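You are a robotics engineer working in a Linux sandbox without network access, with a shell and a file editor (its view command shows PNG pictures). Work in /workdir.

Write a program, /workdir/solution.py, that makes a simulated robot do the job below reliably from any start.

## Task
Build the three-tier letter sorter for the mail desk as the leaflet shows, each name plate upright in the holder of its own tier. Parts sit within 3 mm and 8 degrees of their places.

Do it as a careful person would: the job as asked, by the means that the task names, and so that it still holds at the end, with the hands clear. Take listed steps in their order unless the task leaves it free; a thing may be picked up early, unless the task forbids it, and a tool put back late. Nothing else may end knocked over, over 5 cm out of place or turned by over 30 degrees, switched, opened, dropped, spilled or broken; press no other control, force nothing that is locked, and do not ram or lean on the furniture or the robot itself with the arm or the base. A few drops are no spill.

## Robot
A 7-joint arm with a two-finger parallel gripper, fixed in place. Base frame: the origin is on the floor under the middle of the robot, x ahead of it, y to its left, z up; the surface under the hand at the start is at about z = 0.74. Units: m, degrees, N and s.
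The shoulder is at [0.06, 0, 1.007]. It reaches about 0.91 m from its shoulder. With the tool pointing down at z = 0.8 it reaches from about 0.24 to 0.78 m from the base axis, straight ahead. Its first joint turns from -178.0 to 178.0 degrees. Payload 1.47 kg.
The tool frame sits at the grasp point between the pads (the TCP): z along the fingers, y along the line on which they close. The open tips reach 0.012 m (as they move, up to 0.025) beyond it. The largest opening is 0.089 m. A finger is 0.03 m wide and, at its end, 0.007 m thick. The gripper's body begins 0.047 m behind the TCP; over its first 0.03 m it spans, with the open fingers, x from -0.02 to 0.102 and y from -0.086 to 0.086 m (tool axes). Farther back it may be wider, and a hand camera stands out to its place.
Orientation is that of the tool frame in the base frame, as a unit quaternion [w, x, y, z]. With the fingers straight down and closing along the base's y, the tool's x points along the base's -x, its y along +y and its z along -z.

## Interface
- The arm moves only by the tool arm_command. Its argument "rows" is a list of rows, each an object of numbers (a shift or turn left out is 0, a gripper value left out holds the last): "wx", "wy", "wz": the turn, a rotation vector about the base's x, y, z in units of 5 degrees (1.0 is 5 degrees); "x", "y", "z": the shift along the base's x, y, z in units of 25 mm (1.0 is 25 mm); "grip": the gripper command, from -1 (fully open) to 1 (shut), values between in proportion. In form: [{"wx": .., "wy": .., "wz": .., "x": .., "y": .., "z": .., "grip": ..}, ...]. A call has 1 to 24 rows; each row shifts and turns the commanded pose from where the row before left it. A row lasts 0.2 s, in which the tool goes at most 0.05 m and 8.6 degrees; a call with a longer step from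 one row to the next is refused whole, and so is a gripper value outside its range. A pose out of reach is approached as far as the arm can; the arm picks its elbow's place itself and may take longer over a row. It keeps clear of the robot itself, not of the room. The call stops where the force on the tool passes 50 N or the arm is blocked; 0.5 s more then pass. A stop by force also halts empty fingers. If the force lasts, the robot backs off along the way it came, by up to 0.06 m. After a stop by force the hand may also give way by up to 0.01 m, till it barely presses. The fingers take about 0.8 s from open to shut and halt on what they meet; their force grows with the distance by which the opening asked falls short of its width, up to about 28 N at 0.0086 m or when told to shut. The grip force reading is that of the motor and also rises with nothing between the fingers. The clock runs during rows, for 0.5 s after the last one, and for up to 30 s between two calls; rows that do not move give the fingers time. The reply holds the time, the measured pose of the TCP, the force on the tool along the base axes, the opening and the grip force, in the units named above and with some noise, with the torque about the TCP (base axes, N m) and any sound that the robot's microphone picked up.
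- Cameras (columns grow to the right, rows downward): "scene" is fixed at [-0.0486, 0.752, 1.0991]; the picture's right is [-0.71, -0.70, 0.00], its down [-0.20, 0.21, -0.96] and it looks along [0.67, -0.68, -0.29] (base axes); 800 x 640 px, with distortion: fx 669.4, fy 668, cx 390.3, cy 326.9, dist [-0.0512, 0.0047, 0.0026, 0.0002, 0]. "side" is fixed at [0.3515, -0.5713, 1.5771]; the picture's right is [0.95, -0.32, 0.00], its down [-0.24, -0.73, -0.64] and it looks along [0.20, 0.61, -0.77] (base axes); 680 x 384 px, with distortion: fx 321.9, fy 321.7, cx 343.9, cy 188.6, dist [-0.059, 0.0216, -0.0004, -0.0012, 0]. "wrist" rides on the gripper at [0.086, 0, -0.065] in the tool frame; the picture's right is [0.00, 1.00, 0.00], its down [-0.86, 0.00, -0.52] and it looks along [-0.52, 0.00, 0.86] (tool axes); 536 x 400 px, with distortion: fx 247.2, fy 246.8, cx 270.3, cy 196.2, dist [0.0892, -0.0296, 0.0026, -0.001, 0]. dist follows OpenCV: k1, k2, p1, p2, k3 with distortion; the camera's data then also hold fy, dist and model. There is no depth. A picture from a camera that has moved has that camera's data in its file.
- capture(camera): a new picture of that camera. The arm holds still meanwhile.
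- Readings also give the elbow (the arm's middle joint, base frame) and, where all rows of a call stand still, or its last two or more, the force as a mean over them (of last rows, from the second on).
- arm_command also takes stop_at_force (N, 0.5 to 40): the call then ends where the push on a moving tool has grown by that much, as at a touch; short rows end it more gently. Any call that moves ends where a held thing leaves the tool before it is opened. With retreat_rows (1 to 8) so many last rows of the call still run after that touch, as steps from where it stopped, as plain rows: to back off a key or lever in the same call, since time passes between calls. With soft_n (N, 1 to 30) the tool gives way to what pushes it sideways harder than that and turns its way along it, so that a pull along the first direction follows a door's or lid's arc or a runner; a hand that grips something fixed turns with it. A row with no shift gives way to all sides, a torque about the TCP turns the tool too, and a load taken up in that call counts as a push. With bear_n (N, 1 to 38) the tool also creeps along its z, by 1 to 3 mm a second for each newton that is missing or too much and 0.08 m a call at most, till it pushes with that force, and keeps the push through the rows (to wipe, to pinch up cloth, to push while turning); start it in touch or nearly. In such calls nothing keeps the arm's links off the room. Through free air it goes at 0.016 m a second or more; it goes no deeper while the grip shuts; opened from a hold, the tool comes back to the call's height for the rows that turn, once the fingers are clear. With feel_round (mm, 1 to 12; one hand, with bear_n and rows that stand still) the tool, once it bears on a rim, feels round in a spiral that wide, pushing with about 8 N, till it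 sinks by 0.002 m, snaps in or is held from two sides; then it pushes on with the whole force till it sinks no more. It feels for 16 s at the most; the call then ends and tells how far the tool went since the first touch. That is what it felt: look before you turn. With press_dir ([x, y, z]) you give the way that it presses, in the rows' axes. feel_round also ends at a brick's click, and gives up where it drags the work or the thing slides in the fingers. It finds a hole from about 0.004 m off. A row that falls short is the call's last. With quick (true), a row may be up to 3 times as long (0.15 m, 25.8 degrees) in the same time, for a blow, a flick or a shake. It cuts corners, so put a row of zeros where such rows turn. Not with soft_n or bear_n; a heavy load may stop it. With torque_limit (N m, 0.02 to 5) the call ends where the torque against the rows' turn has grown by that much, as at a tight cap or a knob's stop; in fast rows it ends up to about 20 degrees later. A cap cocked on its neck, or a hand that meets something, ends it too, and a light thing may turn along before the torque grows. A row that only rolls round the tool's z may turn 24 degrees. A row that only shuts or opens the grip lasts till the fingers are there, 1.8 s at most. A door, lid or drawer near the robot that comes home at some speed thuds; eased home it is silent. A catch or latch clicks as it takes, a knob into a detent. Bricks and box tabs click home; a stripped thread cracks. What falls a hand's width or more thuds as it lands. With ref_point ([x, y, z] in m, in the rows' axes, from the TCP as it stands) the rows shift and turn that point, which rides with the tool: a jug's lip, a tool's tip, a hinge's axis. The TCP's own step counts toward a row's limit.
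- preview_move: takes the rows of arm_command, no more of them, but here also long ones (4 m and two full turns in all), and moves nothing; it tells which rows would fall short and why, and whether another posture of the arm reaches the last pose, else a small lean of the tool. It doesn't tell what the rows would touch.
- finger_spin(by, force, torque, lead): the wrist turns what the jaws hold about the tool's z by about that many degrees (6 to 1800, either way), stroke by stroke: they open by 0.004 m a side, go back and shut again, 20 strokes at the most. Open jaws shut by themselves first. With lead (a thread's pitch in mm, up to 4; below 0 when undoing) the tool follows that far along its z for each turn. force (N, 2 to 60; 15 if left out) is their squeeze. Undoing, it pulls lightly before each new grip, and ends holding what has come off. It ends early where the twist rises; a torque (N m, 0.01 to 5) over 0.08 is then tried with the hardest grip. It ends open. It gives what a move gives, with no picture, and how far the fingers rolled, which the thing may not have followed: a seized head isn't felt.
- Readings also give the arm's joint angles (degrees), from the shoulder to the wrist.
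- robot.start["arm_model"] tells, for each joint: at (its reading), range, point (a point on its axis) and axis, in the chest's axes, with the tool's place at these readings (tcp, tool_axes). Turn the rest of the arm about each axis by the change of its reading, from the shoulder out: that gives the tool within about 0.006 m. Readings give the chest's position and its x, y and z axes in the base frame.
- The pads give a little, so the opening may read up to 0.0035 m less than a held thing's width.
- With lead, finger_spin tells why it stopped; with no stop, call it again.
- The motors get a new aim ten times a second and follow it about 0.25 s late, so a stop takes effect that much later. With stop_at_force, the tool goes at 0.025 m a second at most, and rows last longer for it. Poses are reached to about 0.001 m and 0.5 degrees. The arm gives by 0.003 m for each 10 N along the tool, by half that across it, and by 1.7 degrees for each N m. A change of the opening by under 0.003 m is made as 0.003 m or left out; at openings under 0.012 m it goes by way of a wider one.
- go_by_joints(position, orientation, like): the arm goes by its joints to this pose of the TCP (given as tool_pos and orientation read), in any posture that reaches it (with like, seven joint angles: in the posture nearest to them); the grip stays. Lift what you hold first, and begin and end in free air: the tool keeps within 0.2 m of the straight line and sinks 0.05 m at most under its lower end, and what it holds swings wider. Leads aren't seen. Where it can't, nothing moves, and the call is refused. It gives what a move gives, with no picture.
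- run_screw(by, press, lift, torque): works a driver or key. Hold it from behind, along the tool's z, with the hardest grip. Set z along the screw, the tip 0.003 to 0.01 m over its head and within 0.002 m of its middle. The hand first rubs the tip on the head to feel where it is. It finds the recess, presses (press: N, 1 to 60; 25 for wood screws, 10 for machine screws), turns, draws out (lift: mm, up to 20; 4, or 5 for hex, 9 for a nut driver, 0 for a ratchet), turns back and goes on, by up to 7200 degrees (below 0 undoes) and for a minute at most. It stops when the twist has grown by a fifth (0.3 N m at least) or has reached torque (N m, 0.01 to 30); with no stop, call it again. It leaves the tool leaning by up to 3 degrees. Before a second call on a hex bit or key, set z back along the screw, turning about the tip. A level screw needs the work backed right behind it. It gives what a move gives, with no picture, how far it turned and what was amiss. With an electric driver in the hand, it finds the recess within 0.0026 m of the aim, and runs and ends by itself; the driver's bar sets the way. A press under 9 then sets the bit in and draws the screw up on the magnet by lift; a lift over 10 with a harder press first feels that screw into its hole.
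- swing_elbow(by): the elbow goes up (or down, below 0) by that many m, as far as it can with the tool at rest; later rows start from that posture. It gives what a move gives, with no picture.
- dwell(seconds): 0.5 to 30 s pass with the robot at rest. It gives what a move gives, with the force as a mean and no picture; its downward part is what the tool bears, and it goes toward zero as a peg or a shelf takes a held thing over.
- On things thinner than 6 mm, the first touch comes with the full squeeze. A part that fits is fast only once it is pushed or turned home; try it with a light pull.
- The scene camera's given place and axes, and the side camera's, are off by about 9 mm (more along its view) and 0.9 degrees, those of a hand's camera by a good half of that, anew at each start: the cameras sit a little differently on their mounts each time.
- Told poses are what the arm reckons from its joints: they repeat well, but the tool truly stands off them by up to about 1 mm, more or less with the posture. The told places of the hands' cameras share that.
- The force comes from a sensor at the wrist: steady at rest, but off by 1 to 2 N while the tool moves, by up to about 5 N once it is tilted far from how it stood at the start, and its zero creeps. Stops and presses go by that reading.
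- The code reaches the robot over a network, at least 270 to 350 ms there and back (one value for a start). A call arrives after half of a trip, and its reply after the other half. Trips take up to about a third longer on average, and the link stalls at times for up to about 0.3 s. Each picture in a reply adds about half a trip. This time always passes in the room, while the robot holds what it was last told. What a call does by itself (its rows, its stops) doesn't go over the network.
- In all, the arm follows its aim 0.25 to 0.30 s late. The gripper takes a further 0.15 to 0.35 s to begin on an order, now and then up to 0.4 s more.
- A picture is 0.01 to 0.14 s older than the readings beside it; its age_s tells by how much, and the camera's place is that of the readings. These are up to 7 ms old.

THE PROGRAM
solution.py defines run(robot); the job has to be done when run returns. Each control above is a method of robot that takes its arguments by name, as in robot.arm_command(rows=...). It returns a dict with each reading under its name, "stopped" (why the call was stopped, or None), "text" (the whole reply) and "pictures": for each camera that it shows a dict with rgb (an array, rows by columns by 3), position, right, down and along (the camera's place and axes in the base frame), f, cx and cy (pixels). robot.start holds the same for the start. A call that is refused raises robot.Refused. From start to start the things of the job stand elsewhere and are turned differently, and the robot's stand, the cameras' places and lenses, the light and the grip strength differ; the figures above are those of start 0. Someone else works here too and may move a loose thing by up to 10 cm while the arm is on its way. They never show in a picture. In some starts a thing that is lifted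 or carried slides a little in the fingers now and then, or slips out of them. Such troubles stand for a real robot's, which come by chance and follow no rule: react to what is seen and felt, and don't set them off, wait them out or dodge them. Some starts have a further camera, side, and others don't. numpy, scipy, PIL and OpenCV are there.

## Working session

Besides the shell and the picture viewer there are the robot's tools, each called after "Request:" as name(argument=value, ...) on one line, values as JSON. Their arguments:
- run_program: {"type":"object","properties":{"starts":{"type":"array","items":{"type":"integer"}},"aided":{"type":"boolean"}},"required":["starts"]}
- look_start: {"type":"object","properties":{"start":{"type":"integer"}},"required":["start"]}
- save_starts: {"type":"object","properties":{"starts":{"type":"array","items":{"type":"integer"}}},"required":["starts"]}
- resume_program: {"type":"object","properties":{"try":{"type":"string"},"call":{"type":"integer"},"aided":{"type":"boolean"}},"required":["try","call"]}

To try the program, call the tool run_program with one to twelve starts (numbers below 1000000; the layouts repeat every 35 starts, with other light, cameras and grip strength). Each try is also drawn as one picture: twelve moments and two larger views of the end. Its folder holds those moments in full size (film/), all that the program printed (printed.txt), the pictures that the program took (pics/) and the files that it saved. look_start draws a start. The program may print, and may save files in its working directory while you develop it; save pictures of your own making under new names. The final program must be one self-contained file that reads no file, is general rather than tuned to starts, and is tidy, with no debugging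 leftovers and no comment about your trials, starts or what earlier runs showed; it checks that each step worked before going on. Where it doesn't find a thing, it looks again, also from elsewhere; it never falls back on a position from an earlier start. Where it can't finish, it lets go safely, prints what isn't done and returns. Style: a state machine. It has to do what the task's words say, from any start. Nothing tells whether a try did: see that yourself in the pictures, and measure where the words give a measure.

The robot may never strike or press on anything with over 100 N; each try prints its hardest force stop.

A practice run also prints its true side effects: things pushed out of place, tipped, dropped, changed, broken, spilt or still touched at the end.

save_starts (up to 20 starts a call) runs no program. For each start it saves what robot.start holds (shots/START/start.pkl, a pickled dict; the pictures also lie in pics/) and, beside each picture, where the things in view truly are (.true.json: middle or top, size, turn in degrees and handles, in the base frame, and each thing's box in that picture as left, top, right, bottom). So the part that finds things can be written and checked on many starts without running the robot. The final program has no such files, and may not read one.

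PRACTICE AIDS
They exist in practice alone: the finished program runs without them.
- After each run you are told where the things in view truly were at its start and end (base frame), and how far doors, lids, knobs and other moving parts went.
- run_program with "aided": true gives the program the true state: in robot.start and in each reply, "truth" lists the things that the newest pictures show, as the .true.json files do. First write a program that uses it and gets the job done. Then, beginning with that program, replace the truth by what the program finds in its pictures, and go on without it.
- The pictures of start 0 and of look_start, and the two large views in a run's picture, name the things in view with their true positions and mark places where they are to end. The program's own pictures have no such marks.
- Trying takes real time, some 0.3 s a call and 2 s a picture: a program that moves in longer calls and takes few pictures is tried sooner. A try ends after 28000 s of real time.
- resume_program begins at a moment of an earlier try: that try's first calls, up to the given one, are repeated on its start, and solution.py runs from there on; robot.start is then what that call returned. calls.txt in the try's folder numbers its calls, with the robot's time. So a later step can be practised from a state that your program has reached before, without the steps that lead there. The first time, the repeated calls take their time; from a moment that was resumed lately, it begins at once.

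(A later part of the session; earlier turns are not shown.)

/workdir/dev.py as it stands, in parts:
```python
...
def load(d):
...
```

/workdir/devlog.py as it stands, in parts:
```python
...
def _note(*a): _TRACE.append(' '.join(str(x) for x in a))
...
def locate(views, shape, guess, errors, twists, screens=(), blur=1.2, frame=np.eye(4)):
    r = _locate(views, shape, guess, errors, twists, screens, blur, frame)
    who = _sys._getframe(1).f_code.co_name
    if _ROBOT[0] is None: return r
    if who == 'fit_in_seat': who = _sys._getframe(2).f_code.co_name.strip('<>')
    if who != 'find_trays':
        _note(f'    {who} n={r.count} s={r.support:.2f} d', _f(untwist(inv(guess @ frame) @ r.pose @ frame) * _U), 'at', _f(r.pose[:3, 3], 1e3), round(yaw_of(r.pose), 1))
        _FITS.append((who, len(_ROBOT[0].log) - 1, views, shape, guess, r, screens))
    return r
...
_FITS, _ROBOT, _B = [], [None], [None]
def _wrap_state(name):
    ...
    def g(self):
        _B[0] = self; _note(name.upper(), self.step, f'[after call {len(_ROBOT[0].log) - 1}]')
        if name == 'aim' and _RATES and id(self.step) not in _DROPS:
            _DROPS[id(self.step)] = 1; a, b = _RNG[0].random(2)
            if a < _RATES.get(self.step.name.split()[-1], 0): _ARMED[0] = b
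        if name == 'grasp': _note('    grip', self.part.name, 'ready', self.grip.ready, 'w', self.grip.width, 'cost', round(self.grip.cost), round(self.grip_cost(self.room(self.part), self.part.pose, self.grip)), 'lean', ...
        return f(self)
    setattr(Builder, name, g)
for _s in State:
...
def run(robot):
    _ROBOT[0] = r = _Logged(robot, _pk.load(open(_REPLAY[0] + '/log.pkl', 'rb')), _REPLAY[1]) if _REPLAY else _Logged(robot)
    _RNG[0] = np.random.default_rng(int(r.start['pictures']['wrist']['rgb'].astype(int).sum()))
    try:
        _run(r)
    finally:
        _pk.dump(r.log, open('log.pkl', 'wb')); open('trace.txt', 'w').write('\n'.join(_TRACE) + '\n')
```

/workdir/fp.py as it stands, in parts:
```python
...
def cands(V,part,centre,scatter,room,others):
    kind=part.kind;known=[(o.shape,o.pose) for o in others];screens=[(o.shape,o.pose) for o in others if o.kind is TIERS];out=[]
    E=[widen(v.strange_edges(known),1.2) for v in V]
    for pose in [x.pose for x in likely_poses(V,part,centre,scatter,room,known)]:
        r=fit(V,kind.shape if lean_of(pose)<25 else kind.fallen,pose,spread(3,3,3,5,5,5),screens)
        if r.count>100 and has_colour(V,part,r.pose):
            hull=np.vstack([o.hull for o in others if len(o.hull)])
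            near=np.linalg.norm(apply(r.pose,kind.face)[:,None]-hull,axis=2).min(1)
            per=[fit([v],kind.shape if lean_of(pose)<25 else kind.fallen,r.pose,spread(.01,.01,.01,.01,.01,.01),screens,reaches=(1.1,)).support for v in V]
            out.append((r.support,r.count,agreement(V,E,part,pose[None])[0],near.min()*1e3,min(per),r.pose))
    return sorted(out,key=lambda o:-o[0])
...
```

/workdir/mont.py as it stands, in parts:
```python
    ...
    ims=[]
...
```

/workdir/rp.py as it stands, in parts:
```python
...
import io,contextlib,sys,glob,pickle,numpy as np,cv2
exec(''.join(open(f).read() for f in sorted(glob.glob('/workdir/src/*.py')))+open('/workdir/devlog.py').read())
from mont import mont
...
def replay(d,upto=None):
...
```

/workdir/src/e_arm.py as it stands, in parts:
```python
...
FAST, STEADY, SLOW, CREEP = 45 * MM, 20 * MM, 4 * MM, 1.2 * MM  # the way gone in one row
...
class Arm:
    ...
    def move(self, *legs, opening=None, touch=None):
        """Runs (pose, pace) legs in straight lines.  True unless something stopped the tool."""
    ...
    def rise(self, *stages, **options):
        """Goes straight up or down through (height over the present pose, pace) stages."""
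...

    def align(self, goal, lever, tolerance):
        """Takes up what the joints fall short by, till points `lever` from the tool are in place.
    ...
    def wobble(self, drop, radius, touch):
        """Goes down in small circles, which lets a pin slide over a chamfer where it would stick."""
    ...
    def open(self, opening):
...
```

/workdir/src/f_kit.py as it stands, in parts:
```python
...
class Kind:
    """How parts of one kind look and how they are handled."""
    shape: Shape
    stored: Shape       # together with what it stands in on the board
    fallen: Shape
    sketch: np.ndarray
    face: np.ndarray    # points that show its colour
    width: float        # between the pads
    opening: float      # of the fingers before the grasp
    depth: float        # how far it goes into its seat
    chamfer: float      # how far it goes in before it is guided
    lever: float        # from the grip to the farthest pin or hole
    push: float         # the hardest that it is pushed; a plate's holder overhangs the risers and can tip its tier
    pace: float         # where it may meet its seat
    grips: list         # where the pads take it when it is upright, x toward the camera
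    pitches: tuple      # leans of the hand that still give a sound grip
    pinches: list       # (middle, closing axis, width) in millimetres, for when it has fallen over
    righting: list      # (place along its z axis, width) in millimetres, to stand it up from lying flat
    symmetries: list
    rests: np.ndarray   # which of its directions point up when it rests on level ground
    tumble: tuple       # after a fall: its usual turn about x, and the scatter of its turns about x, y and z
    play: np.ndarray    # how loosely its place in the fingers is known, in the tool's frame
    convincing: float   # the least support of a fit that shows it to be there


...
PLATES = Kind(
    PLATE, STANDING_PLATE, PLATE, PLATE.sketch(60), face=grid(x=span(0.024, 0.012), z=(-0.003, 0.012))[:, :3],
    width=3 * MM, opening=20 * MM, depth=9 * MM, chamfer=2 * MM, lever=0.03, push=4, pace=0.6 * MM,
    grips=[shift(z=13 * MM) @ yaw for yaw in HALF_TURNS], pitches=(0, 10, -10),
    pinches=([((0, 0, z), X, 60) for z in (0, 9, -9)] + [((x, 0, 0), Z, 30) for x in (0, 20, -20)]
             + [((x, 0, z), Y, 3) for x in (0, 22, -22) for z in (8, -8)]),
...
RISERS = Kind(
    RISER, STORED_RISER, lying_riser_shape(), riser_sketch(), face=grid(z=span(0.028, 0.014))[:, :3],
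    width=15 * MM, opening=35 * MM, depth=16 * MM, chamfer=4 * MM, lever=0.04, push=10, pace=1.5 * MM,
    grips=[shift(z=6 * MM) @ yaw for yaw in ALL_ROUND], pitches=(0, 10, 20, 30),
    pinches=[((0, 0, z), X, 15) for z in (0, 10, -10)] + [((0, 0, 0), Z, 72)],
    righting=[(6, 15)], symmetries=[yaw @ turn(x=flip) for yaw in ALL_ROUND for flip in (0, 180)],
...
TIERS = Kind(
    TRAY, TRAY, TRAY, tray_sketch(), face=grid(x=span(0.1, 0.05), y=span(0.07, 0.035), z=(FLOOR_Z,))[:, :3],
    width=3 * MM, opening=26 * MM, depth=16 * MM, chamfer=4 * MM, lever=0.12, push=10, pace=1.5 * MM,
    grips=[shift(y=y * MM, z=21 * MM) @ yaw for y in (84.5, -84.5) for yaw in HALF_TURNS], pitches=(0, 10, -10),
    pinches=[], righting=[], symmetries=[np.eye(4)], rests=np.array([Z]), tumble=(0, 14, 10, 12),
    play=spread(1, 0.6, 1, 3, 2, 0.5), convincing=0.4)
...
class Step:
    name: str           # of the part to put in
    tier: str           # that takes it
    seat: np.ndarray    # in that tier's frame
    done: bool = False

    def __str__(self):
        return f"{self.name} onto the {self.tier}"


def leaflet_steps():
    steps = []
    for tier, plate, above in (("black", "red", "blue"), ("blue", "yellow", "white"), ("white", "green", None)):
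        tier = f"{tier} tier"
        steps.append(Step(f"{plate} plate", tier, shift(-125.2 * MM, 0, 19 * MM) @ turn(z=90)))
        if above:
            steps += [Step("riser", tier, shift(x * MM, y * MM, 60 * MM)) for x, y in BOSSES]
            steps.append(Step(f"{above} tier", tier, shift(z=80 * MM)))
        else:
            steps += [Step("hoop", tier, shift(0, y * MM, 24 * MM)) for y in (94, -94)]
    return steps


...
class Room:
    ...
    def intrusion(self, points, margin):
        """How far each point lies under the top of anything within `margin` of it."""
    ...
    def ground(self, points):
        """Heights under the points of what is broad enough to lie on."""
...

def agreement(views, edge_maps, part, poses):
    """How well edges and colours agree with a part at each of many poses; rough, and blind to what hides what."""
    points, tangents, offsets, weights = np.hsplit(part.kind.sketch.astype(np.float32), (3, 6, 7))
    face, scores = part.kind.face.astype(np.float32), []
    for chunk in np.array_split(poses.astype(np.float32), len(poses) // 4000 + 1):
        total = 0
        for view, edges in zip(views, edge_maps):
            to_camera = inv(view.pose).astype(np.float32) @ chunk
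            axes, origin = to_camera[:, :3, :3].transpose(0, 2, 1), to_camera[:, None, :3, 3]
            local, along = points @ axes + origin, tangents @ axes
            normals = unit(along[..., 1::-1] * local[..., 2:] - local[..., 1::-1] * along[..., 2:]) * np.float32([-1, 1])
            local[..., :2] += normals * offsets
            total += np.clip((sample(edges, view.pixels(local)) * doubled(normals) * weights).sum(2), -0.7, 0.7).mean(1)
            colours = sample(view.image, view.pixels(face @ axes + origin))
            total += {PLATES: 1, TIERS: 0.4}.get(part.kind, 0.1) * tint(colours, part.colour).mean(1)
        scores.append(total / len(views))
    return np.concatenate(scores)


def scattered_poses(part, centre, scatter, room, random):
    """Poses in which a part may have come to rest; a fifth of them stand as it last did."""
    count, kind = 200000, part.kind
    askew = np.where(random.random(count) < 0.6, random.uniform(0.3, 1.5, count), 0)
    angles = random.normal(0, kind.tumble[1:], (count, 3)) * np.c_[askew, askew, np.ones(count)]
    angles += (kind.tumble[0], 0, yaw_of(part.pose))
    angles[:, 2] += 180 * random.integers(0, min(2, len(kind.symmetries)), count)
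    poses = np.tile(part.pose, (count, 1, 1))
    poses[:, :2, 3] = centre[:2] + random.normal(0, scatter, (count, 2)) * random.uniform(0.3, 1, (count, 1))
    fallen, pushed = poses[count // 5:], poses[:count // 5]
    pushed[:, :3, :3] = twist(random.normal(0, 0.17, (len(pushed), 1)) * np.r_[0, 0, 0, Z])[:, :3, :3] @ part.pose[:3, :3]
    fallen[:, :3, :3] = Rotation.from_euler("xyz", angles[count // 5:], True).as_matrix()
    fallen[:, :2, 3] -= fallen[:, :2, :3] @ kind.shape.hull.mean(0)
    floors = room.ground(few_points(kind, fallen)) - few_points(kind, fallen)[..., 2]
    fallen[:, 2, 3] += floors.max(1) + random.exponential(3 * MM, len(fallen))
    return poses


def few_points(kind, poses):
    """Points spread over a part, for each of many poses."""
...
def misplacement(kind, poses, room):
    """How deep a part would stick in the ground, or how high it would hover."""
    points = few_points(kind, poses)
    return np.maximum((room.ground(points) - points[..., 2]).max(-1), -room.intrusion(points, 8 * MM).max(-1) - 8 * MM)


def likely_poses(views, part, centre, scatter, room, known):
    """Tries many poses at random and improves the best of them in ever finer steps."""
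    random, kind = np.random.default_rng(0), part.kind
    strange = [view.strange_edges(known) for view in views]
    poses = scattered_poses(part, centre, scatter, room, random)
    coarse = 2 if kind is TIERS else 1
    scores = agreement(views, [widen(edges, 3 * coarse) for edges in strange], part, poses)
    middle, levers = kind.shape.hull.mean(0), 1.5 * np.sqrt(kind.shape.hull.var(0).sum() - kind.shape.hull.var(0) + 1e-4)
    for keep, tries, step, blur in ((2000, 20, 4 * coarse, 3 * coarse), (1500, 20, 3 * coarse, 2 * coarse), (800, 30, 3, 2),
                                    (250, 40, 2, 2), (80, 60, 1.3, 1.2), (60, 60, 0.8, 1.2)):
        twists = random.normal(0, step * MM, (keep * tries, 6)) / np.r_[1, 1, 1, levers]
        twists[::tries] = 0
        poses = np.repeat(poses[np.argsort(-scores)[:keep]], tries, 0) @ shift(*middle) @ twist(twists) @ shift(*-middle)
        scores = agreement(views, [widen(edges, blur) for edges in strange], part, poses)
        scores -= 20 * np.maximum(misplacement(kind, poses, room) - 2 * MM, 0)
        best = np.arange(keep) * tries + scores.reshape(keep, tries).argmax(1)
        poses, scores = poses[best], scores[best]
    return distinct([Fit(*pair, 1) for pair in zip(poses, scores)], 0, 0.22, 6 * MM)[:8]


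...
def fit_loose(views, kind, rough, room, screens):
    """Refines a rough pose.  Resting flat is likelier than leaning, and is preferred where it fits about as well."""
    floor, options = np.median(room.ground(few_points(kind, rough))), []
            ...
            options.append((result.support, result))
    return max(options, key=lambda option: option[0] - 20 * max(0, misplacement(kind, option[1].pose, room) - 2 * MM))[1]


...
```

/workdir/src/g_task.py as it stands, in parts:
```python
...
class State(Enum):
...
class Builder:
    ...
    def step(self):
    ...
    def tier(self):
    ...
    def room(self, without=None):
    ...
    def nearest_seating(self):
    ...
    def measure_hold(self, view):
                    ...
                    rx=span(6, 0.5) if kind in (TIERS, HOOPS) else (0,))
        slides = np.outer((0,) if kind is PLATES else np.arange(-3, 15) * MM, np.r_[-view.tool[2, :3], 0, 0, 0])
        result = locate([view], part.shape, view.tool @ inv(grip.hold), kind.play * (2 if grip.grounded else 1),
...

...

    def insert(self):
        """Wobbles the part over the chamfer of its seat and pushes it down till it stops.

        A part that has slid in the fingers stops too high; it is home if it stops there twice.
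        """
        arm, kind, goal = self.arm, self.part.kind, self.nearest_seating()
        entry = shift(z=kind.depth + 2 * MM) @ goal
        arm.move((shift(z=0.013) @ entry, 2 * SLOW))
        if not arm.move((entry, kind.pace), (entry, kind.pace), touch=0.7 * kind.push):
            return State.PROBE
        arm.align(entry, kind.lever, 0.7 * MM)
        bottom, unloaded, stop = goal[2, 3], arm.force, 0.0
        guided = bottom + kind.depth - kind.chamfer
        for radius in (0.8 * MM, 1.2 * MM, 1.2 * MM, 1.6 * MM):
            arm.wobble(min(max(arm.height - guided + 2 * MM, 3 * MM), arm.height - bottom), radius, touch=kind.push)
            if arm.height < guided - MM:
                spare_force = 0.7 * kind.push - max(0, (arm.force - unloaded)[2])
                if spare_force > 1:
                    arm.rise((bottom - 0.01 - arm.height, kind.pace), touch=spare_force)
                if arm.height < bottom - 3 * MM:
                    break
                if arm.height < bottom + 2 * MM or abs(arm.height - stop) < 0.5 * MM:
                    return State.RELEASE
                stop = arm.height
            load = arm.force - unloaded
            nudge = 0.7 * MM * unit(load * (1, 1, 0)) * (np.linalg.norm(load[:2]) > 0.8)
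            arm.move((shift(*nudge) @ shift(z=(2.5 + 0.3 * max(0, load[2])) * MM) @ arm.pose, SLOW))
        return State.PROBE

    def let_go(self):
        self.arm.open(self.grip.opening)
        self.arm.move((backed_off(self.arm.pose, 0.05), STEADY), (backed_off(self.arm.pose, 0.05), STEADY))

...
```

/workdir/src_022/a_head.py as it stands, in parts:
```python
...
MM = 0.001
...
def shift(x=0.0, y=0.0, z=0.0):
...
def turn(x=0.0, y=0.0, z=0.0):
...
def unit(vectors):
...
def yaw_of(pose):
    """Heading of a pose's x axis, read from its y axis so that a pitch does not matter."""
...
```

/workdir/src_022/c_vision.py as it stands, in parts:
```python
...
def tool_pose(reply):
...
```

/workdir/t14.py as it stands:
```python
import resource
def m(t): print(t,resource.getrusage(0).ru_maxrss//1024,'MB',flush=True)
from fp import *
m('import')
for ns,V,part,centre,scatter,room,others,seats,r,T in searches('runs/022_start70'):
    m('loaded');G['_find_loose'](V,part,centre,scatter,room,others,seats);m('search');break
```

```bash
cd /workdir && python - <<'E'
p='devlog.py';s=open(p).read()
s=s.replace("        _FITS.append((who,","        if _ROBOT[0]._r is None: _FITS.append((who,")
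s=s.replace("    if who != 'find_trays':","    if who not in ('find_trays', 'fit_loose'):")
s=s.replace("        return f(self)\n","        if name == 'insert': _note('    goal', self.part.name.replace(' ', '_'), *self.nearest_seating().ravel().round(5))\n        return f(self)\n")
open(p,'w').write(s)
E
cat > t16.py <<'E'
from rp import *
import re
for d in sys.argv[2:]:
    replay(d);L=_ROBOT[0].log if 0 else pickle.load(open(d+'/log.pkl','rb'));T=list(TRACE)
    for i,l in enumerate(T):
        if l.startswith('    goal') and sys.argv[1] in l:
            G_=np.array(l.split()[2:],float).reshape(4,4);out=[]
            for x in T[i+1:]:
                if not x.startswith('  #'): break
                n=int(x.split()[0][1:]);r=L[n][2];P=tool_pose(r);e=(P[:3,3]-G_[:3,3])*1e3;a=unit(G_[:3,0]*(1,1,0));b=np.cross(Z,a)
                if len(L[n][1]['rows'])>1 and e[2]<14: out.append(f"({e@a:.1f},{e@b:.1f},{e[2]:.0f})")
            print(d[-3:],l.split()[1][:3],round(yaw_of(G_)),x[:4],*(out if len(out)<6 else out[:3]+['..']+out[-2:]),flush=True)
E
(python t16.py plate runs/025_start12[0126] > v/1.txt 2>&1 & python t16.py plate runs/025_start12[578] > v/2.txt 2>&1; wait); cat v/1.txt v/2.txt
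```

```text
120 red 94 RELE (0.3,-0.6,10) (0.9,-0.7,9) (1.3,-0.8,5) (1.6,-0.9,-0)
120 yel 94 RELE (-0.3,0.1,11) (0.2,-0.6,5) (0.2,-0.6,-1)
120 gre 94 RELE (0.4,-0.4,11) (-0.0,0.1,5) (0.3,-0.2,-1)
121 red 92 PROB (-0.3,-0.5,11) (-1.2,-1.3,9) (-1.9,-0.8,9) (-2.0,-2.7,10) (-2.8,-0.8,10)
121 red 92 RELE (-0.1,0.3,11) (0.2,-0.1,5) (-0.2,0.3,-1)
121 yel 92 RELE (-0.4,0.0,11) (-0.4,-0.1,5) (-0.4,-0.6,-1)
121 gre 92 RELE (0.3,0.3,11) (-0.7,0.3,5) (-0.4,-0.3,-1)
122 red 95 PROB (0.1,0.4,10) (-0.3,-0.8,7) (0.7,-1.5,8) (2.5,-2.7,8) (4.2,-4.1,8)
122 red 95 RELE (0.8,1.0,10) (-0.3,0.9,10) (-0.0,-0.2,11) (-0.3,0.3,4) (-0.5,0.1,-1)
122 yel 95 RELE (-0.2,-0.2,11) (0.3,-0.6,6) (0.4,-0.8,-1)
122 gre 95 RELE (-0.1,-0.7,10) (0.2,-0.7,6) (0.4,-0.6,-0)
126 red 88 PROB (0.2,-0.5,11) (0.1,-0.8,7) (0.9,-2.1,8) (2.7,-0.9,9) (1.7,-1.3,8)
126 red 88 RELE (-0.0,0.2,10) (0.5,-0.8,9) (0.6,0.1,5) (1.3,-0.1,0)
126 yel 88 RELE (-0.2,-0.3,11) (0.5,-0.2,6) (-0.4,-0.8,-0)
126 gre 88 RELE (-1.2,0.4,11) (0.5,-0.1,11) (0.3,-0.3,5) (-0.1,-0.2,-1)
125 red 92 RELE (0.5,-0.8,11) (-0.1,0.2,12) (0.3,-0.5,5) (-0.1,-0.3,-1)
125 yel 92 RELE (0.3,0.1,11) (-0.6,0.0,6) (-0.1,-0.3,5) (-0.1,-0.8,0)
125 gre 92 RELE (-0.4,0.2,10) (-1.0,0.0,6) (-0.9,-0.1,5) (-1.0,0.2,-1)
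127 red 90 RELE (-0.3,-0.1,10) (-0.6,-0.5,5) (-0.8,-0.4,0)
127 yel 90 RELE (0.0,0.2,12) (0.3,-0.1,6) (0.1,-0.1,-0)
127 gre 90 RELE (0.6,0.4,11) (0.4,-0.0,6) (0.3,0.4,-1)
128 red 92 PROB (-0.3,-0.9,10) (0.3,0.1,10) (-0.5,-1.1,9) .. (-1.2,-1.7,9) (-2.3,-4.0,10)
128 red 92 PROB (0.4,-0.5,11) (0.2,-0.8,8) (0.9,-1.7,8) (1.1,-1.0,9) (-0.8,-1.8,8)
128 red 92 RELE (-0.2,-0.5,10) (-0.1,-0.1,5) (-0.1,-0.7,-1)
128 yel 92 RELE (0.2,0.2,11) (0.2,-0.6,6) (0.3,-1.0,-0)
128 gre 92 RELE (-0.2,-0.1,11) (-0.3,-0.3,5) (-0.6,0.1,-2)
```

```bash
cd /workdir && python tr.py 025_start121 285 316 "hoop" 100 | grep -v "0.3, 0.781" | cut -c1-100; python tr.py 025_start125 238 270 "hoop" 100 | grep -v "0.36, 0.781" | cut -c1-100
```

```text
 #285  9 t 753.9 [304.9 301.3 820.5] F [-0.3, 0.5, -0.4] w 29.9 j3 30.4 
      T carrying hoop (0.476, 0.161, 0.955) 92.0 0
 #286  1 t 755.7 [304.8 301.3 820.7] F [-0.3, 0.5, -0.5] w 7.6 j3 30.4 
 #287  4 t 757.5 [304.6 301.4 845.8] F [-0.6, 0.0, -0.9] w 7.6 j3 30.1 
      T carrying hoop (0.304, 0.3, 0.807) 1.0 0
AIM
 #288  23 t 763.1 [ 483.5 3.8 1033. ] F [-0.3, 0.4, -1.0] w 7.6 j3 7.0 
      T carrying hoop (0.482, 0.004, 0.994) -88.0 0
 #289 capture
 measure_hold n=59 s=0.86 d [ 0.1 -0.4 4. 0.1 -0.1 -0. ] at [482.9 4.1 958.3] 2.2
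 refit n=263 s=0.76 d [-0.1 -0.4 -0.4 0.1 0.1 -0.2] at [480. 67.1 899.8] 2.0
INSERT
 #290  4 t 765.7 [ 484. -27.5 1029.1] F [-0.1, 0.3, -0.8] w 7.6 j3 4.4 
      T carrying hoop (0.483, -0.027, 0.99) -88.0 0
 #291  10 t 768.7 [ 484.1 -27.2 1017. ] F [-0.5, 0.2, -0.9] w 7.6 j3 4.5 
      T carrying hoop (0.483, -0.027, 0.978) -88.0 0
 #292  2 t 770.0 [ 484. -27. 1016.8] F [-0.4, 0.1, -1.1] w 7.6 j3 4.6 
 #293  24 t 775.8 [ 484.3 -27.3 1010. ] F [-0.5, 0.5, -0.6] w 7.6 j3 4.5 
      T carrying hoop (0.483, -0.028, 0.971) -88.0 0
 #294  4 t 777.6 [ 483.9 -27.3 1008.4] F [-0.3, 0.6, -0.8] w 7.6 j3 4.5 
      T carrying hoop (0.482, -0.027, 0.969) -88.0 0
 #295  14 t 781.4 [484.3 -27.1 994.6] F [-1.1, 0.5, -0.2] w 7.6 j3 4.5 row 14: the force on the tool
      T carrying hoop (0.483, -0.027, 0.955) -88.0 0
PROBE
 #296  10 t 784.4 [ 483.3 -27.1 1032.2] F [-0.5, 0.3, -0.6] w 7.6 j3 4.3 
      T carrying hoop (0.482, -0.027, 0.993) -88.0 0
 #297  2 t 785.9 [ 490.9 -26.7 1032.4] F [-0.4, 0.5, -0.9] w 7.6 j3 4.5 
      T carrying hoop (0.49, -0.027, 0.993) -88.0 0
 #298  19 t 790.7 [ 491.8 -27.8 1010.6] F [-0.4, 0.4, -0.1] w 7.6 j3 4.2 row 19: the force on the to
      T carrying hoop (0.49, -0.027, 0.971) -88.0 0
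 #299  3 t 793.1 [ 490.6 -27.2 1030.7] F [-0.4, 0.6, -1.2] w 7.6 j3 4.2 
      T carrying hoop (0.489, -0.027, 0.992) -88.0 0
!! the hoop did not go in as expected
AIM
 #300  5 t 795.2 [ 482.7 1.6 1032.3] F [-0.1, 0.3, -0.9] w 7.6 j3 6.3 
      T carrying hoop (0.481, 0.002, 0.993) -88.0 0
 #301 capture
 measure_hold n=59 s=0.87 d [-0. 0. 3.9 0.1 -0.1 -0. ] at [482. 2.1 957.4] 2.2
 refit n=255 s=0.77 d [-0.1 -0.2 0.1 0.1 0.1 0. ] at [479.9 66.9 899.9] 2.0
INSERT
 #302  4 t 797.7 [ 483.6 -27.2 1029.2] F [-0.3, 0.4, -0.9] w 7.6 j3 4.1 
      T carrying hoop (0.482, -0.027, 0.99) -88.0 0
 #303  10 t 800.7 [ 484.1 -27.7 1017. ] F [-0.2, 0.8, -0.6] w 7.6 j3 4.0 
      T carrying hoop (0.483, -0.028, 0.978) -88.0 0
 #304  2 t 802.1 [ 484.3 -27.6 1017.1] F [-0.3, 0.5, -0.7] w 7.6 j3 4.1 
 #305  24 t 807.9 [ 484.5 -27.7 1010.2] F [-0.4, 0.4, -0.9] w 7.6 j3 4.0 
 #306  4 t 809.7 [ 483.5 -28.3 1009.2] F [-0.1, 0.4, -0.9] w 7.6 j3 4.0 
      T carrying hoop (0.482, -0.028, 0.97) -88.0 0
 #307  14 t 813.3 [484.1 -27.6 994.6] F [-0.6, 0.6, 0.4] w 7.6 j3 4.0 row 13: the force on the tool 
      T carrying hoop (0.483, -0.028, 0.955) -88.0 0
PROBE
 #308  10 t 816.5 [ 483.3 -27.6 1032.3] F [-0.4, 0.4, -1.3] w 7.6 j3 3.9 
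      T carrying hoop (0.482, -0.028, 0.993) -88.0 0
 #309  2 t 817.9 [ 491.1 -27.2 1032.5] F [-0.6, 0.2, -0.7] w 7.6 j3 4.0 
 #310  19 t 822.6 [ 491.6 -27.8 1010.5] F [-0.5, 0.5, -0.9] w 7.6 j3 3.9 row 19: the force on the to
      T carrying hoop (0.49, -0.028, 0.971) -88.0 0
 #311  3 t 824.2 [ 491. -27.8 1030.6] F [-0.5, 0.4, -0.8] w 7.6 j3 3.9 
      T carrying hoop (0.49, -0.028, 0.992) -88.0 0
!! the hoop did not go in as expected
AIM
 #312  5 t 826.4 [ 482.3 2.2 1032.4] F [-0.2, 0.1, -0.8] w 7.6 j3 5.8 
      T carrying hoop (0.481, 0.002, 0.993) -88.0 1
 #313 capture
 measure_hold n=61 s=0.81 d [-0.1 0.2 0.4 -0.1 -0.2 -0.1] at [481.7 2.8 961.2] 2.0
 refit n=265 s=0.75 d [-0.1 0.2 -0.2 0.2 0.1 0. ] at [479.7 67.1 899.7] 2.0
INSERT
 #314  4 t 829.0 [ 484.1 -27.2 1025.3] F [-0.4, 0.4, -0.8] w 7.6 j3 3.8 
      T carrying hoop (0.483, -0.028, 0.986) -88.0 0
 #315  10 t 832.0 [ 483.4 -27.1 1013.1] F [-0.6, 0.5, -0.8] w 7.6 j3 3.5 
      T carrying hoop (0.482, -0.027, 0.974) -88.0 1
 #316  24 t 837.8 [ 483.5 -27.3 1005.7] F [-0.5, 0.1, -0.8] w 7.6 j3 3.5 
      T carrying hoop (0.482, -0.027, 0.967) -88.0 1
 #238  9 t 596.3 [ 261.1 -130.9 821.9] F [-0.2, -0.2, 0.9] w 30.0 j3 -7.0 
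      T carrying hoop (0.261, -0.13, 0.781) 0.0 0
 #239  1 t 598.1 [ 261.1 -130.8 821.9] F [-0.3, -0.2, 0.9] w 7.5 j3 -7.0 
      T carrying hoop (0.261, -0.13, 0.781) -1.0 0
 #240  4 t 600.0 [ 261.2 -131. 846.2] F [-0.2, 0.1, 0.4] w 7.5 j3 -6.5 
      T carrying hoop (0.261, -0.13, 0.806) -1.0 0
AIM
 #241  22 t 605.6 [ 383.7 183.8 1034.8] F [-0.1, -0.3, 0.5] w 7.5 j3 10.2 
      T carrying hoop (0.383, 0.183, 0.994) 91.0 0
 #242 capture
 measure_hold n=82 s=0.78 d [-0.5 1. 7. -0.1 0.3 -0.3] at [382.7 182.5 956.2] -177.9
 refit n=238 s=0.83 d [-0.8 -0.7 0.1 -0. 0. -0. ] at [383.5 119.6 900.8] 1.5
INSERT
 #243  4 t 609.1 [ 381.3 214.5 1034.1] F [-0.3, -0.2, 0.4] w 7.5 j3 13.0 
      T carrying hoop (0.381, 0.214, 0.994) 91.0 0
 #244  10 t 612.2 [ 382.1 214.7 1021. ] F [-0.3, -0.3, 0.4] w 7.5 j3 12.9 
      T carrying hoop (0.381, 0.215, 0.981) 91.0 1
 #245  24 t 618.1 [ 383.3 214.5 1014.3] F [-0.3, -0.2, 0.4] w 7.5 j3 13.0 
      T carrying hoop (0.382, 0.214, 0.974) 91.0 1
 #246  1 t 619.4 [ 382.1 214. 1014.2] F [-0.3, -0.3, 0.4] w 7.5 j3 13.0 
      T carrying hoop (0.381, 0.214, 0.974) 91.0 1
 #247  14 t 623.4 [382.5 214.5 995.7] F [-1.7, -1.1, 5.5] w 7.5 j3 13.3 
      T carrying hoop (0.382, 0.214, 0.955) 91.0 0
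PROBE
 #248  11 t 656.4 [ 382.1 214.4 1034.7] F [-0.2, -0.3, 0.4] w 7.5 j3 12.9 
 #249  2 t 658.9 [ 389.1 215.1 1037.8] F [-0.5, -0.5, 0.7] w 7.5 j3 13.0 
      T carrying hoop (0.389, 0.215, 0.998) 91.0 0
 #250  19 t 663.8 [ 389.3 215.4 1011.6] F [-0.3, -0.8, 4.7] w 7.5 j3 13.2 
      T carrying hoop (0.389, 0.215, 0.971) 91.0 0
 #251  3 t 665.4 [ 389.3 214.5 1028.9] F [-0.4, -0.2, 0.5] w 7.5 j3 13.0 
      T carrying hoop (0.389, 0.214, 0.989) 91.0 0
!! the hoop did not go in as expected
AIM
 #252  5 t 667.6 [ 381.6 184.8 1041.8] F [-0.4, -0.2, 0.5] w 7.5 j3 10.6 
      T carrying hoop (0.381, 0.184, 1.002) 91.0 0
 #253 capture
 measure_hold n=85 s=0.79 d [-0.2 0. -2.9 -0.2 0.3 0.1] at [380.9 183.5 966.1] -178.4
 refit n=261 s=0.82 d [ 0.1 0.4 -0.1 -0.1 -0. -0.2] at [383.6 120. 900.7] 1.4
INSERT
 #254  5 t 670.5 [ 382.3 215.9 1030.7] F [-0.3, -0.4, 0.4] w 7.5 j3 13.4 
      T carrying hoop (0.382, 0.216, 0.991) 91.0 0
 #255  10 t 673.6 [ 382.6 214.8 1019. ] F [-0.2, -0.5, 0.5] w 7.5 j3 13.5 
      T carrying hoop (0.382, 0.214, 0.979) 91.0 0
 #256  24 t 679.6 [ 383.3 214.7 1011.5] F [-0.4, -0.4, 0.3] w 7.5 j3 13.6 
      T carrying hoop (0.383, 0.214, 0.971) 91.0 0
 #257  5 t 681.6 [ 382.2 214.2 1009.8] F [-0.4, -0.5, 0.5] w 7.5 j3 13.6 
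      T carrying hoop (0.382, 0.214, 0.97) 91.0 0
 #258  14 t 685.6 [382.6 214.8 995.7] F [-0.6, -0.5, 1.2] w 7.5 j3 13.9 row 14: the force on the too
PROBE
 #259  10 t 688.7 [ 382.2 214.5 1033.5] F [-0.3, -0.3, 0.5] w 7.5 j3 13.5 
      T carrying hoop (0.382, 0.214, 0.993) 90.0 0
 #260  2 t 690.1 [ 389.2 215.6 1034.4] F [-0.4, -0.4, 0.2] w 7.5 j3 13.3 
      T carrying hoop (0.389, 0.215, 0.994) 91.0 0
 #261  19 t 695.0 [ 389.8 215.8 1011.6] F [-0.4, -0.4, 1.1] w 7.5 j3 13.4 row 19: the force on the t
      T carrying hoop (0.389, 0.216, 0.972) 91.0 0
 #262  3 t 697.8 [ 389. 215.2 1031.8] F [-0.2, -0.3, 0.3] w 7.5 j3 13.2 
      T carrying hoop (0.388, 0.215, 0.992) 91.0 1
!! the hoop did not go in as expected
AIM
 #263  5 t 699.9 [ 382.8 185.8 1033.3] F [-0.1, -0.1, 0.3] w 7.5 j3 11.1 
      T carrying hoop (0.382, 0.185, 0.993) 91.0 1
 #264 capture
 measure_hold n=81 s=0.76 d [-0.3 -0.2 8. -0.6 0.6 -0. ] at [382.6 184. 954.2] -178.9
 refit n=239 s=0.81 d [ 0.1 -0.1 0.1 -0.1 -0. -0.1] at [383.7 119.9 900.8] 1.3
INSERT
 #265  4 t 702.6 [ 382.9 214.4 1035.7] F [-0.3, -0.4, 0.6] w 7.5 j3 13.1 
      T carrying hoop (0.382, 0.214, 0.996) 91.0 1
 #266  11 t 705.9 [ 383. 214.2 1020.9] F [-0.3, -0.1, 0.4] w 7.5 j3 13.3 
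      T carrying hoop (0.382, 0.214, 0.981) 91.0 1
 #267  23 t 711.6 [ 382.8 213.5 1014.2] F [-0.1, -0.5, 0.4] w 7.5 j3 13.3 
      T carrying hoop (0.382, 0.213, 0.974) 90.0 1
 #268  14 t 715.4 [382.8 214.3 995.6] F [-0.2, -0.1, 4.7] w 7.5 j3 13.6 
PROBE
 #269  11 t 718.6 [ 382.6 213.9 1035.4] F [-0.4, -0.2, 0.5] w 7.5 j3 13.2 
      T carrying hoop (0.382, 0.214, 0.995) 91.0 0
 #270  2 t 720.1 [ 390.1 214.8 1036.9] F [-0.3, -0.4, 0.5] w 7.5 j3 13.1 
      T carrying hoop (0.389, 0.215, 0.997) 91.0 0
```

```bash
cd /workdir && python - <<'E'
p='src/f_kit.py';s=open(p).read()
s=s.replace("""    push: float         # the hardest that it is pushed; a plate's holder overhangs the risers and can tip its tier
""","")
s=s.replace(", push=4, pace",", pace").replace(", push=10, pace",", pace")
s=s.replace("""    seat: np.ndarray    # in that tier's frame
""","""    seat: np.ndarray    # in that tier's frame
    push: float = 10    # the hardest that the part is pushed, in newtons
""")
s=s.replace('''def leaflet_steps():
    steps = []
''','''def leaflet_steps():
    """A plate's holder overhangs the risers, so a firm push on it would tip an upper tier."""
    steps = []
''')
s=s.replace("""shift(-125.2 * MM, 0, 19 * MM) @ turn(z=90)))""","""shift(-125.2 * MM, 0, 19 * MM) @ turn(z=90), 4 if steps else 7))""")
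s=s.replace("def agreement(views, edge_maps, part, poses):","def agreement(views, edge_maps, part, poses, room):")
s=s.replace("        scores.append(total / len(views))\n","        scores.append(total / len(views) - misplacement(part.kind, chunk, room))\n")
s=s.replace("count, kind = 200000, part.kind","count, kind = 10000, part.kind")
s=s.replace("""    floors = room.ground(few_points(kind, fallen)) - few_points(kind, fallen)[..., 2]
    fallen[:, 2, 3] += floors.max(1) + random.exponential(3 * MM, len(fallen))
""","""    points = few_points(kind, fallen)
    fallen[:, 2, 3] += (room.ground(points) - points[..., 2]).max(1) + random.exponential(3 * MM, len(fallen))
""")
s=s.replace('''    """How deep a part would stick in the ground, or how high it would hover."""
    points = few_points(kind, poses)
    return np.maximum((room.ground(points) - points[..., 2]).max(-1), -room.intrusion(points, 8 * MM).max(-1) - 8 * MM)
''','''    """A penalty for poses in which a part would stick in the ground or hover over it."""
    points = few_points(kind, poses)
    sunk, hovering = (room.ground(points) - points[..., 2]).max(-1), -room.intrusion(points, 8 * MM).max(-1)
    return 20 * np.maximum(np.maximum(sunk - 2 * MM, hovering - 10 * MM), 0)
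''')
s=s.replace("    poses = scattered_poses(part, centre, scatter, room, random)\n","    poses = np.concatenate([scattered_poses(part, centre, scatter, room, random) for _ in range(20)])\n")
s=s.replace("for edges in strange], part, poses)","for edges in strange], part, poses, room)")
s=s.replace("        scores -= 20 * np.maximum(misplacement(kind, poses, room) - 2 * MM, 0)\n","")
s=s.replace("option[0] - 20 * max(0, misplacement(kind, option[1].pose, room) - 2 * MM))[1]","option[0] - misplacement(kind, option[1].pose, room))[1]")
open(p,'w').write(s)
p='src/g_task.py';s=open(p).read()
a=s.index("    def insert(self):");b=s.index("    def let_go(self):")
s=s[:a]+'''    def insert(self):
        """Wobbles the part over the chamfer of its seat and pushes it down till it stops.

        A part that has slid in the fingers stops too high; it is home if it stops there twice.
        """
        arm, kind, push, goal = self.arm, self.part.kind, self.step.push, self.nearest_seating()
        entry = shift(z=kind.depth + 2 * MM) @ goal
        arm.move((shift(z=0.013) @ entry, 2 * SLOW))
        if not arm.move((entry, kind.pace), (entry, kind.pace), touch=0.7 * push):
            return State.PROBE
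        bottom, unloaded, stop = goal[2, 3], arm.force, 0.0
        guided = bottom + kind.depth - kind.chamfer
        for radius in (0.8 * MM, 0.8 * MM, 1.2 * MM, 1.6 * MM):
            if not stop:
                arm.align(entry, kind.lever, 0.7 * MM)
            arm.wobble(min(max(arm.height - guided + 2 * MM, 3 * MM), arm.height - bottom), radius, touch=push)
            if arm.height < guided - MM:
                spare_force = 0.7 * push - max(0, (arm.force - unloaded)[2])
                if spare_force > 1:
                    arm.rise((bottom - 0.01 - arm.height, kind.pace), touch=spare_force)
                if arm.height < bottom - 3 * MM:
                    break
                if arm.height < bottom + 2 * MM or abs(arm.height - stop) < 0.5 * MM:
                    return State.RELEASE
                stop = arm.height
            load = arm.force - unloaded
            entry = shift(*(0.7 * MM * unit(load * (1, 1, 0)) * (np.linalg.norm(load[:2]) > 0.8))) @ entry
            entry[2, 3] = arm.height + (2.5 + 0.3 * max(0, load[2])) * MM
            arm.move((shift(z=entry[2, 3] - arm.height) @ arm.pose if stop else entry, SLOW))
        return State.PROBE

'''+s[b:]
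s=s.replace("touch=0.7 * kind.push","touch=0.7 * self.step.push")
s=s.replace("np.outer((0,) if kind is PLATES else np.arange(-3, 15) * MM,","np.outer(np.arange(-3, 15) * MM if kind in (TIERS, RISERS) else (0,),")
open(p,'w').write(s)
E
sed -i 's/part,pose\[None\])\[0\]/part,pose[None],room)[0]/' fp.py; python t14.py; (python t10.py 022_start112:'i<6' 022_start70:'i<2'  > v/1.txt 2>&1 &
python t10.py 022_start48:'i<6' 022_start99:'i in (0,17,20,23)' > v/2.txt 2>&1; wait); cat v/1.txt v/2.txt;  python tr.py 025_start120 58 76 "" 100 | grep -v "^ *T"; python tr.py 025_start124 116 121 "red" 120
```

```text
import 87 MB
loaded 192 MB
search 271 MB
022_start112 0 red plate dist 135 old 68mm 1/164 new 1mm 162/164 11s
022_start112 1 red plate dist 64 old 1mm 164/164 new 1mm 163/164 10s
022_start112 2 red plate dist 11 old 1mm 90/90 new 1mm 90/90 10s
022_start112 3 blue tier dist 34 old 0mm 26/26 new 0mm 26/26 13s
022_start112 4 white tier dist 18 old - new 1mm 69/69 13s
022_start112 5 white tier dist 18 old - new - 14s
022_start70 0 hoop dist 19 old 7mm 59/95 new 1mm 95/95 10s
022_start70 1 hoop dist 9 old 3mm 63/95 new 2mm 95/95 11s
022_start48 0 blue tier dist 75 old - new 1mm 28/29 15s
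022_start48 1 blue tier dist 75 old - new 4mm 29/29 14s
022_start48 2 blue tier dist 56 old - new 1mm 28/29 13s
022_start48 3 blue tier dist 78 old 0mm 28/29 new 0mm 28/29 14s
022_start48 4 riser dist 1 old - new 0mm 0/0 8s
022_start48 5 riser dist 1 old - new 1mm 0/0 9s
022_start99 0 riser dist 1 old - new 0mm 0/0 9s
022_start99 17 yellow plate dist 49 old 1mm 91/90 new 1mm 90/90 10s
022_start99 20 yellow plate dist 104 old 1mm 89/90 new 1mm 90/90 10s
022_start99 23 riser dist 37 old 1mm 86/90 new 1mm 90/90 8s
 #58 capture
 refit n=110 s=0.69 d [-0.6 -0.4 -0.2 0. -0. -0. ] at [404.5 587.3 785.5] -0.0
GRASP
 grip riser ready True w 0.015 cost 2 3 lean 10 part [404.5 587.3 785.5] [-0. -0. 1.]
 #59  9 t 170.1 [402.4 586.1 805.5] F [-0.3, -0.4, -0.1] w 34.7 j3 -1.5 
 #60  1 t 171.7 [402.6 586. 805.5] F [0.0, -0.1, 0.2] w 14.8 j3 -1.4 
 #61  4 t 173.3 [402.3 585.5 831.1] F [0.0, -0.3, 0.2] w 14.8 j3 -1.2 
AIM
 #62  16 t 177.5 [560.6 251.7 857.5] F [0.2, -0.3, 0.3] w 14.8 j3 -3.8 
 #63 capture
 measure_hold n=76 s=0.62 d [-1. 0.3 4.9 0.2 0.5 0. ] at [562.7 252.8 832.5] 3.8
 refit n=236 s=0.71 d [ 0.2 0.9 0.4 -0.1 0.1 -0.6] at [502.5 177.5 740.6] 3.5
INSERT
 #64  4 t 179.7 [579.6 275.8 856. ] F [-0.1, -0.3, 0.2] w 14.8 j3 -3.8 
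 #65  10 t 182.5 [579.7 276.2 843.6] F [-0.2, -0.1, 0.2] w 14.8 j3 -5.6 
 #66  24 t 188.2 [580.5 276.5 839.7] F [-1.6, -0.2, 5.7] w 14.8 j3 -5.4 
 #67  3 t 189.6 [580.5 276.5 839.7] F [-1.2, 0.1, 6.6] w 14.8 j3 -5.4 
 #68  2 t 190.9 [579.3 276.1 839.6] F [0.7, -0.6, 1.3] w 14.8 j3 -5.5 
 #69  14 t 194.6 [580.2 277. 839.6] F [-1.6, -0.3, 6.6] w 14.8 j3 -5.3 
 #70  2 t 196.6 [578.4 276.4 841. ] F [0.2, -0.4, 0.0] w 14.8 j3 -5.4 
 #71  19 t 201.2 [578.9 276.9 839.4] F [-0.4, -0.2, 6.5] w 14.8 j3 -5.2 
 #72  2 t 202.5 [578.1 276.7 839.4] F [1.1, 0.5, 1.2] w 14.8 j3 -5.2 
 #73  13 t 205.9 [579.4 276.5 839.2] F [-1.8, 0.0, 5.5] w 14.8 j3 -5.1 
 #74  2 t 207.1 [578.4 276.2 839.4] F [1.3, -0.7, 0.8] w 14.8 j3 -5.2 
PROBE
 #75  5 t 209.9 [578.2 276.2 859.3] F [-0.2, -0.1, 0.0] w 14.8 j3 -5.2 
 #76  3 t 211.4 [586.5 276.5 858.8] F [0.1, -0.1, 0.0] w 14.8 j3 -5.0 
 #116 capture
      T red name plate (0.46, -0.01, 0.745) 150.0 90
 #117  20 t 299.5 [458. 9.8 908.2] F [0.0, -0.2, 0.1] w 88.7 j3 -27.0 
 #118 capture
 follow_stack n=1167 s=0.75 d [ 0.5 0.5 -0.4 -0. 0. 0.2] at [448.6 -28. 739.7] 7.9
 fit_loose n=254 s=0.83 d [-0. -0.1 0.1 -0. -0. -0. ] at [460.2 -9.9 745.3] -170.9
 fit_loose n=254 s=0.71 d [ 0.2 0.4 -1.1 0. 0. 0.2] at [460.3 -9.5 748.4] -174.4
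 found ('[460.2 -9.9 745.3]', '[-0.5 -0.9 0. ]', 9)
INSPECT
 #119  14 t 313.9 [451.6 -23.5 818.7] F [0.4, -0.4, 0.0] w 72.0 j3 -43.8 
GRASP
 grip red plate ready True w 0.06 cost 0 17 lean 52 part [460.2 -9.9 745.3] [-0.5 -0.9 0. ]
 #120  24 t 319.7 [452.5 -24.7 772. ] F [0.5, -0.2, 1.8] w 72.0 j3 -40.2 
 #121  18 t 321.6 [452.5 -24.7 771.4] F [0.2, 0.3, 3.0] w 72.0 j3 -40.2 row 5: the force on the tool changed by as much 
```

```bash
cd /workdir; cat mk.sh; wc -l src/*; free -m
```

```text
#!/bin/bash
# mk.sh [run_dir call] : development build;  mk.sh final : the plain program
cd /workdir
cat src/*.py > solution.py
[ "$1" = final ] && exit
cat devlog.py >> solution.py
if [ -n "$1" ]; then echo "_REPLAY=('/workdir/$1',$2)" >> solution.py; else echo "_REPLAY=None" >> solution.py; fi
[ -n "$RATES" ] && echo "_RATES=dict($RATES)" >> solution.py
python -m py_compile solution.py
  127 src/a_head.py
  270 src/b_shapes.py
  239 src/c_vision.py
  146 src/d_find.py
  161 src/e_arm.py
  391 src/f_kit.py
  565 src/g_task.py
 1899 total
               total        used        free      shared  buff/cache   available
Mem:            3984         345        2960          13         903        3639
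Swap:              0           0           0
```

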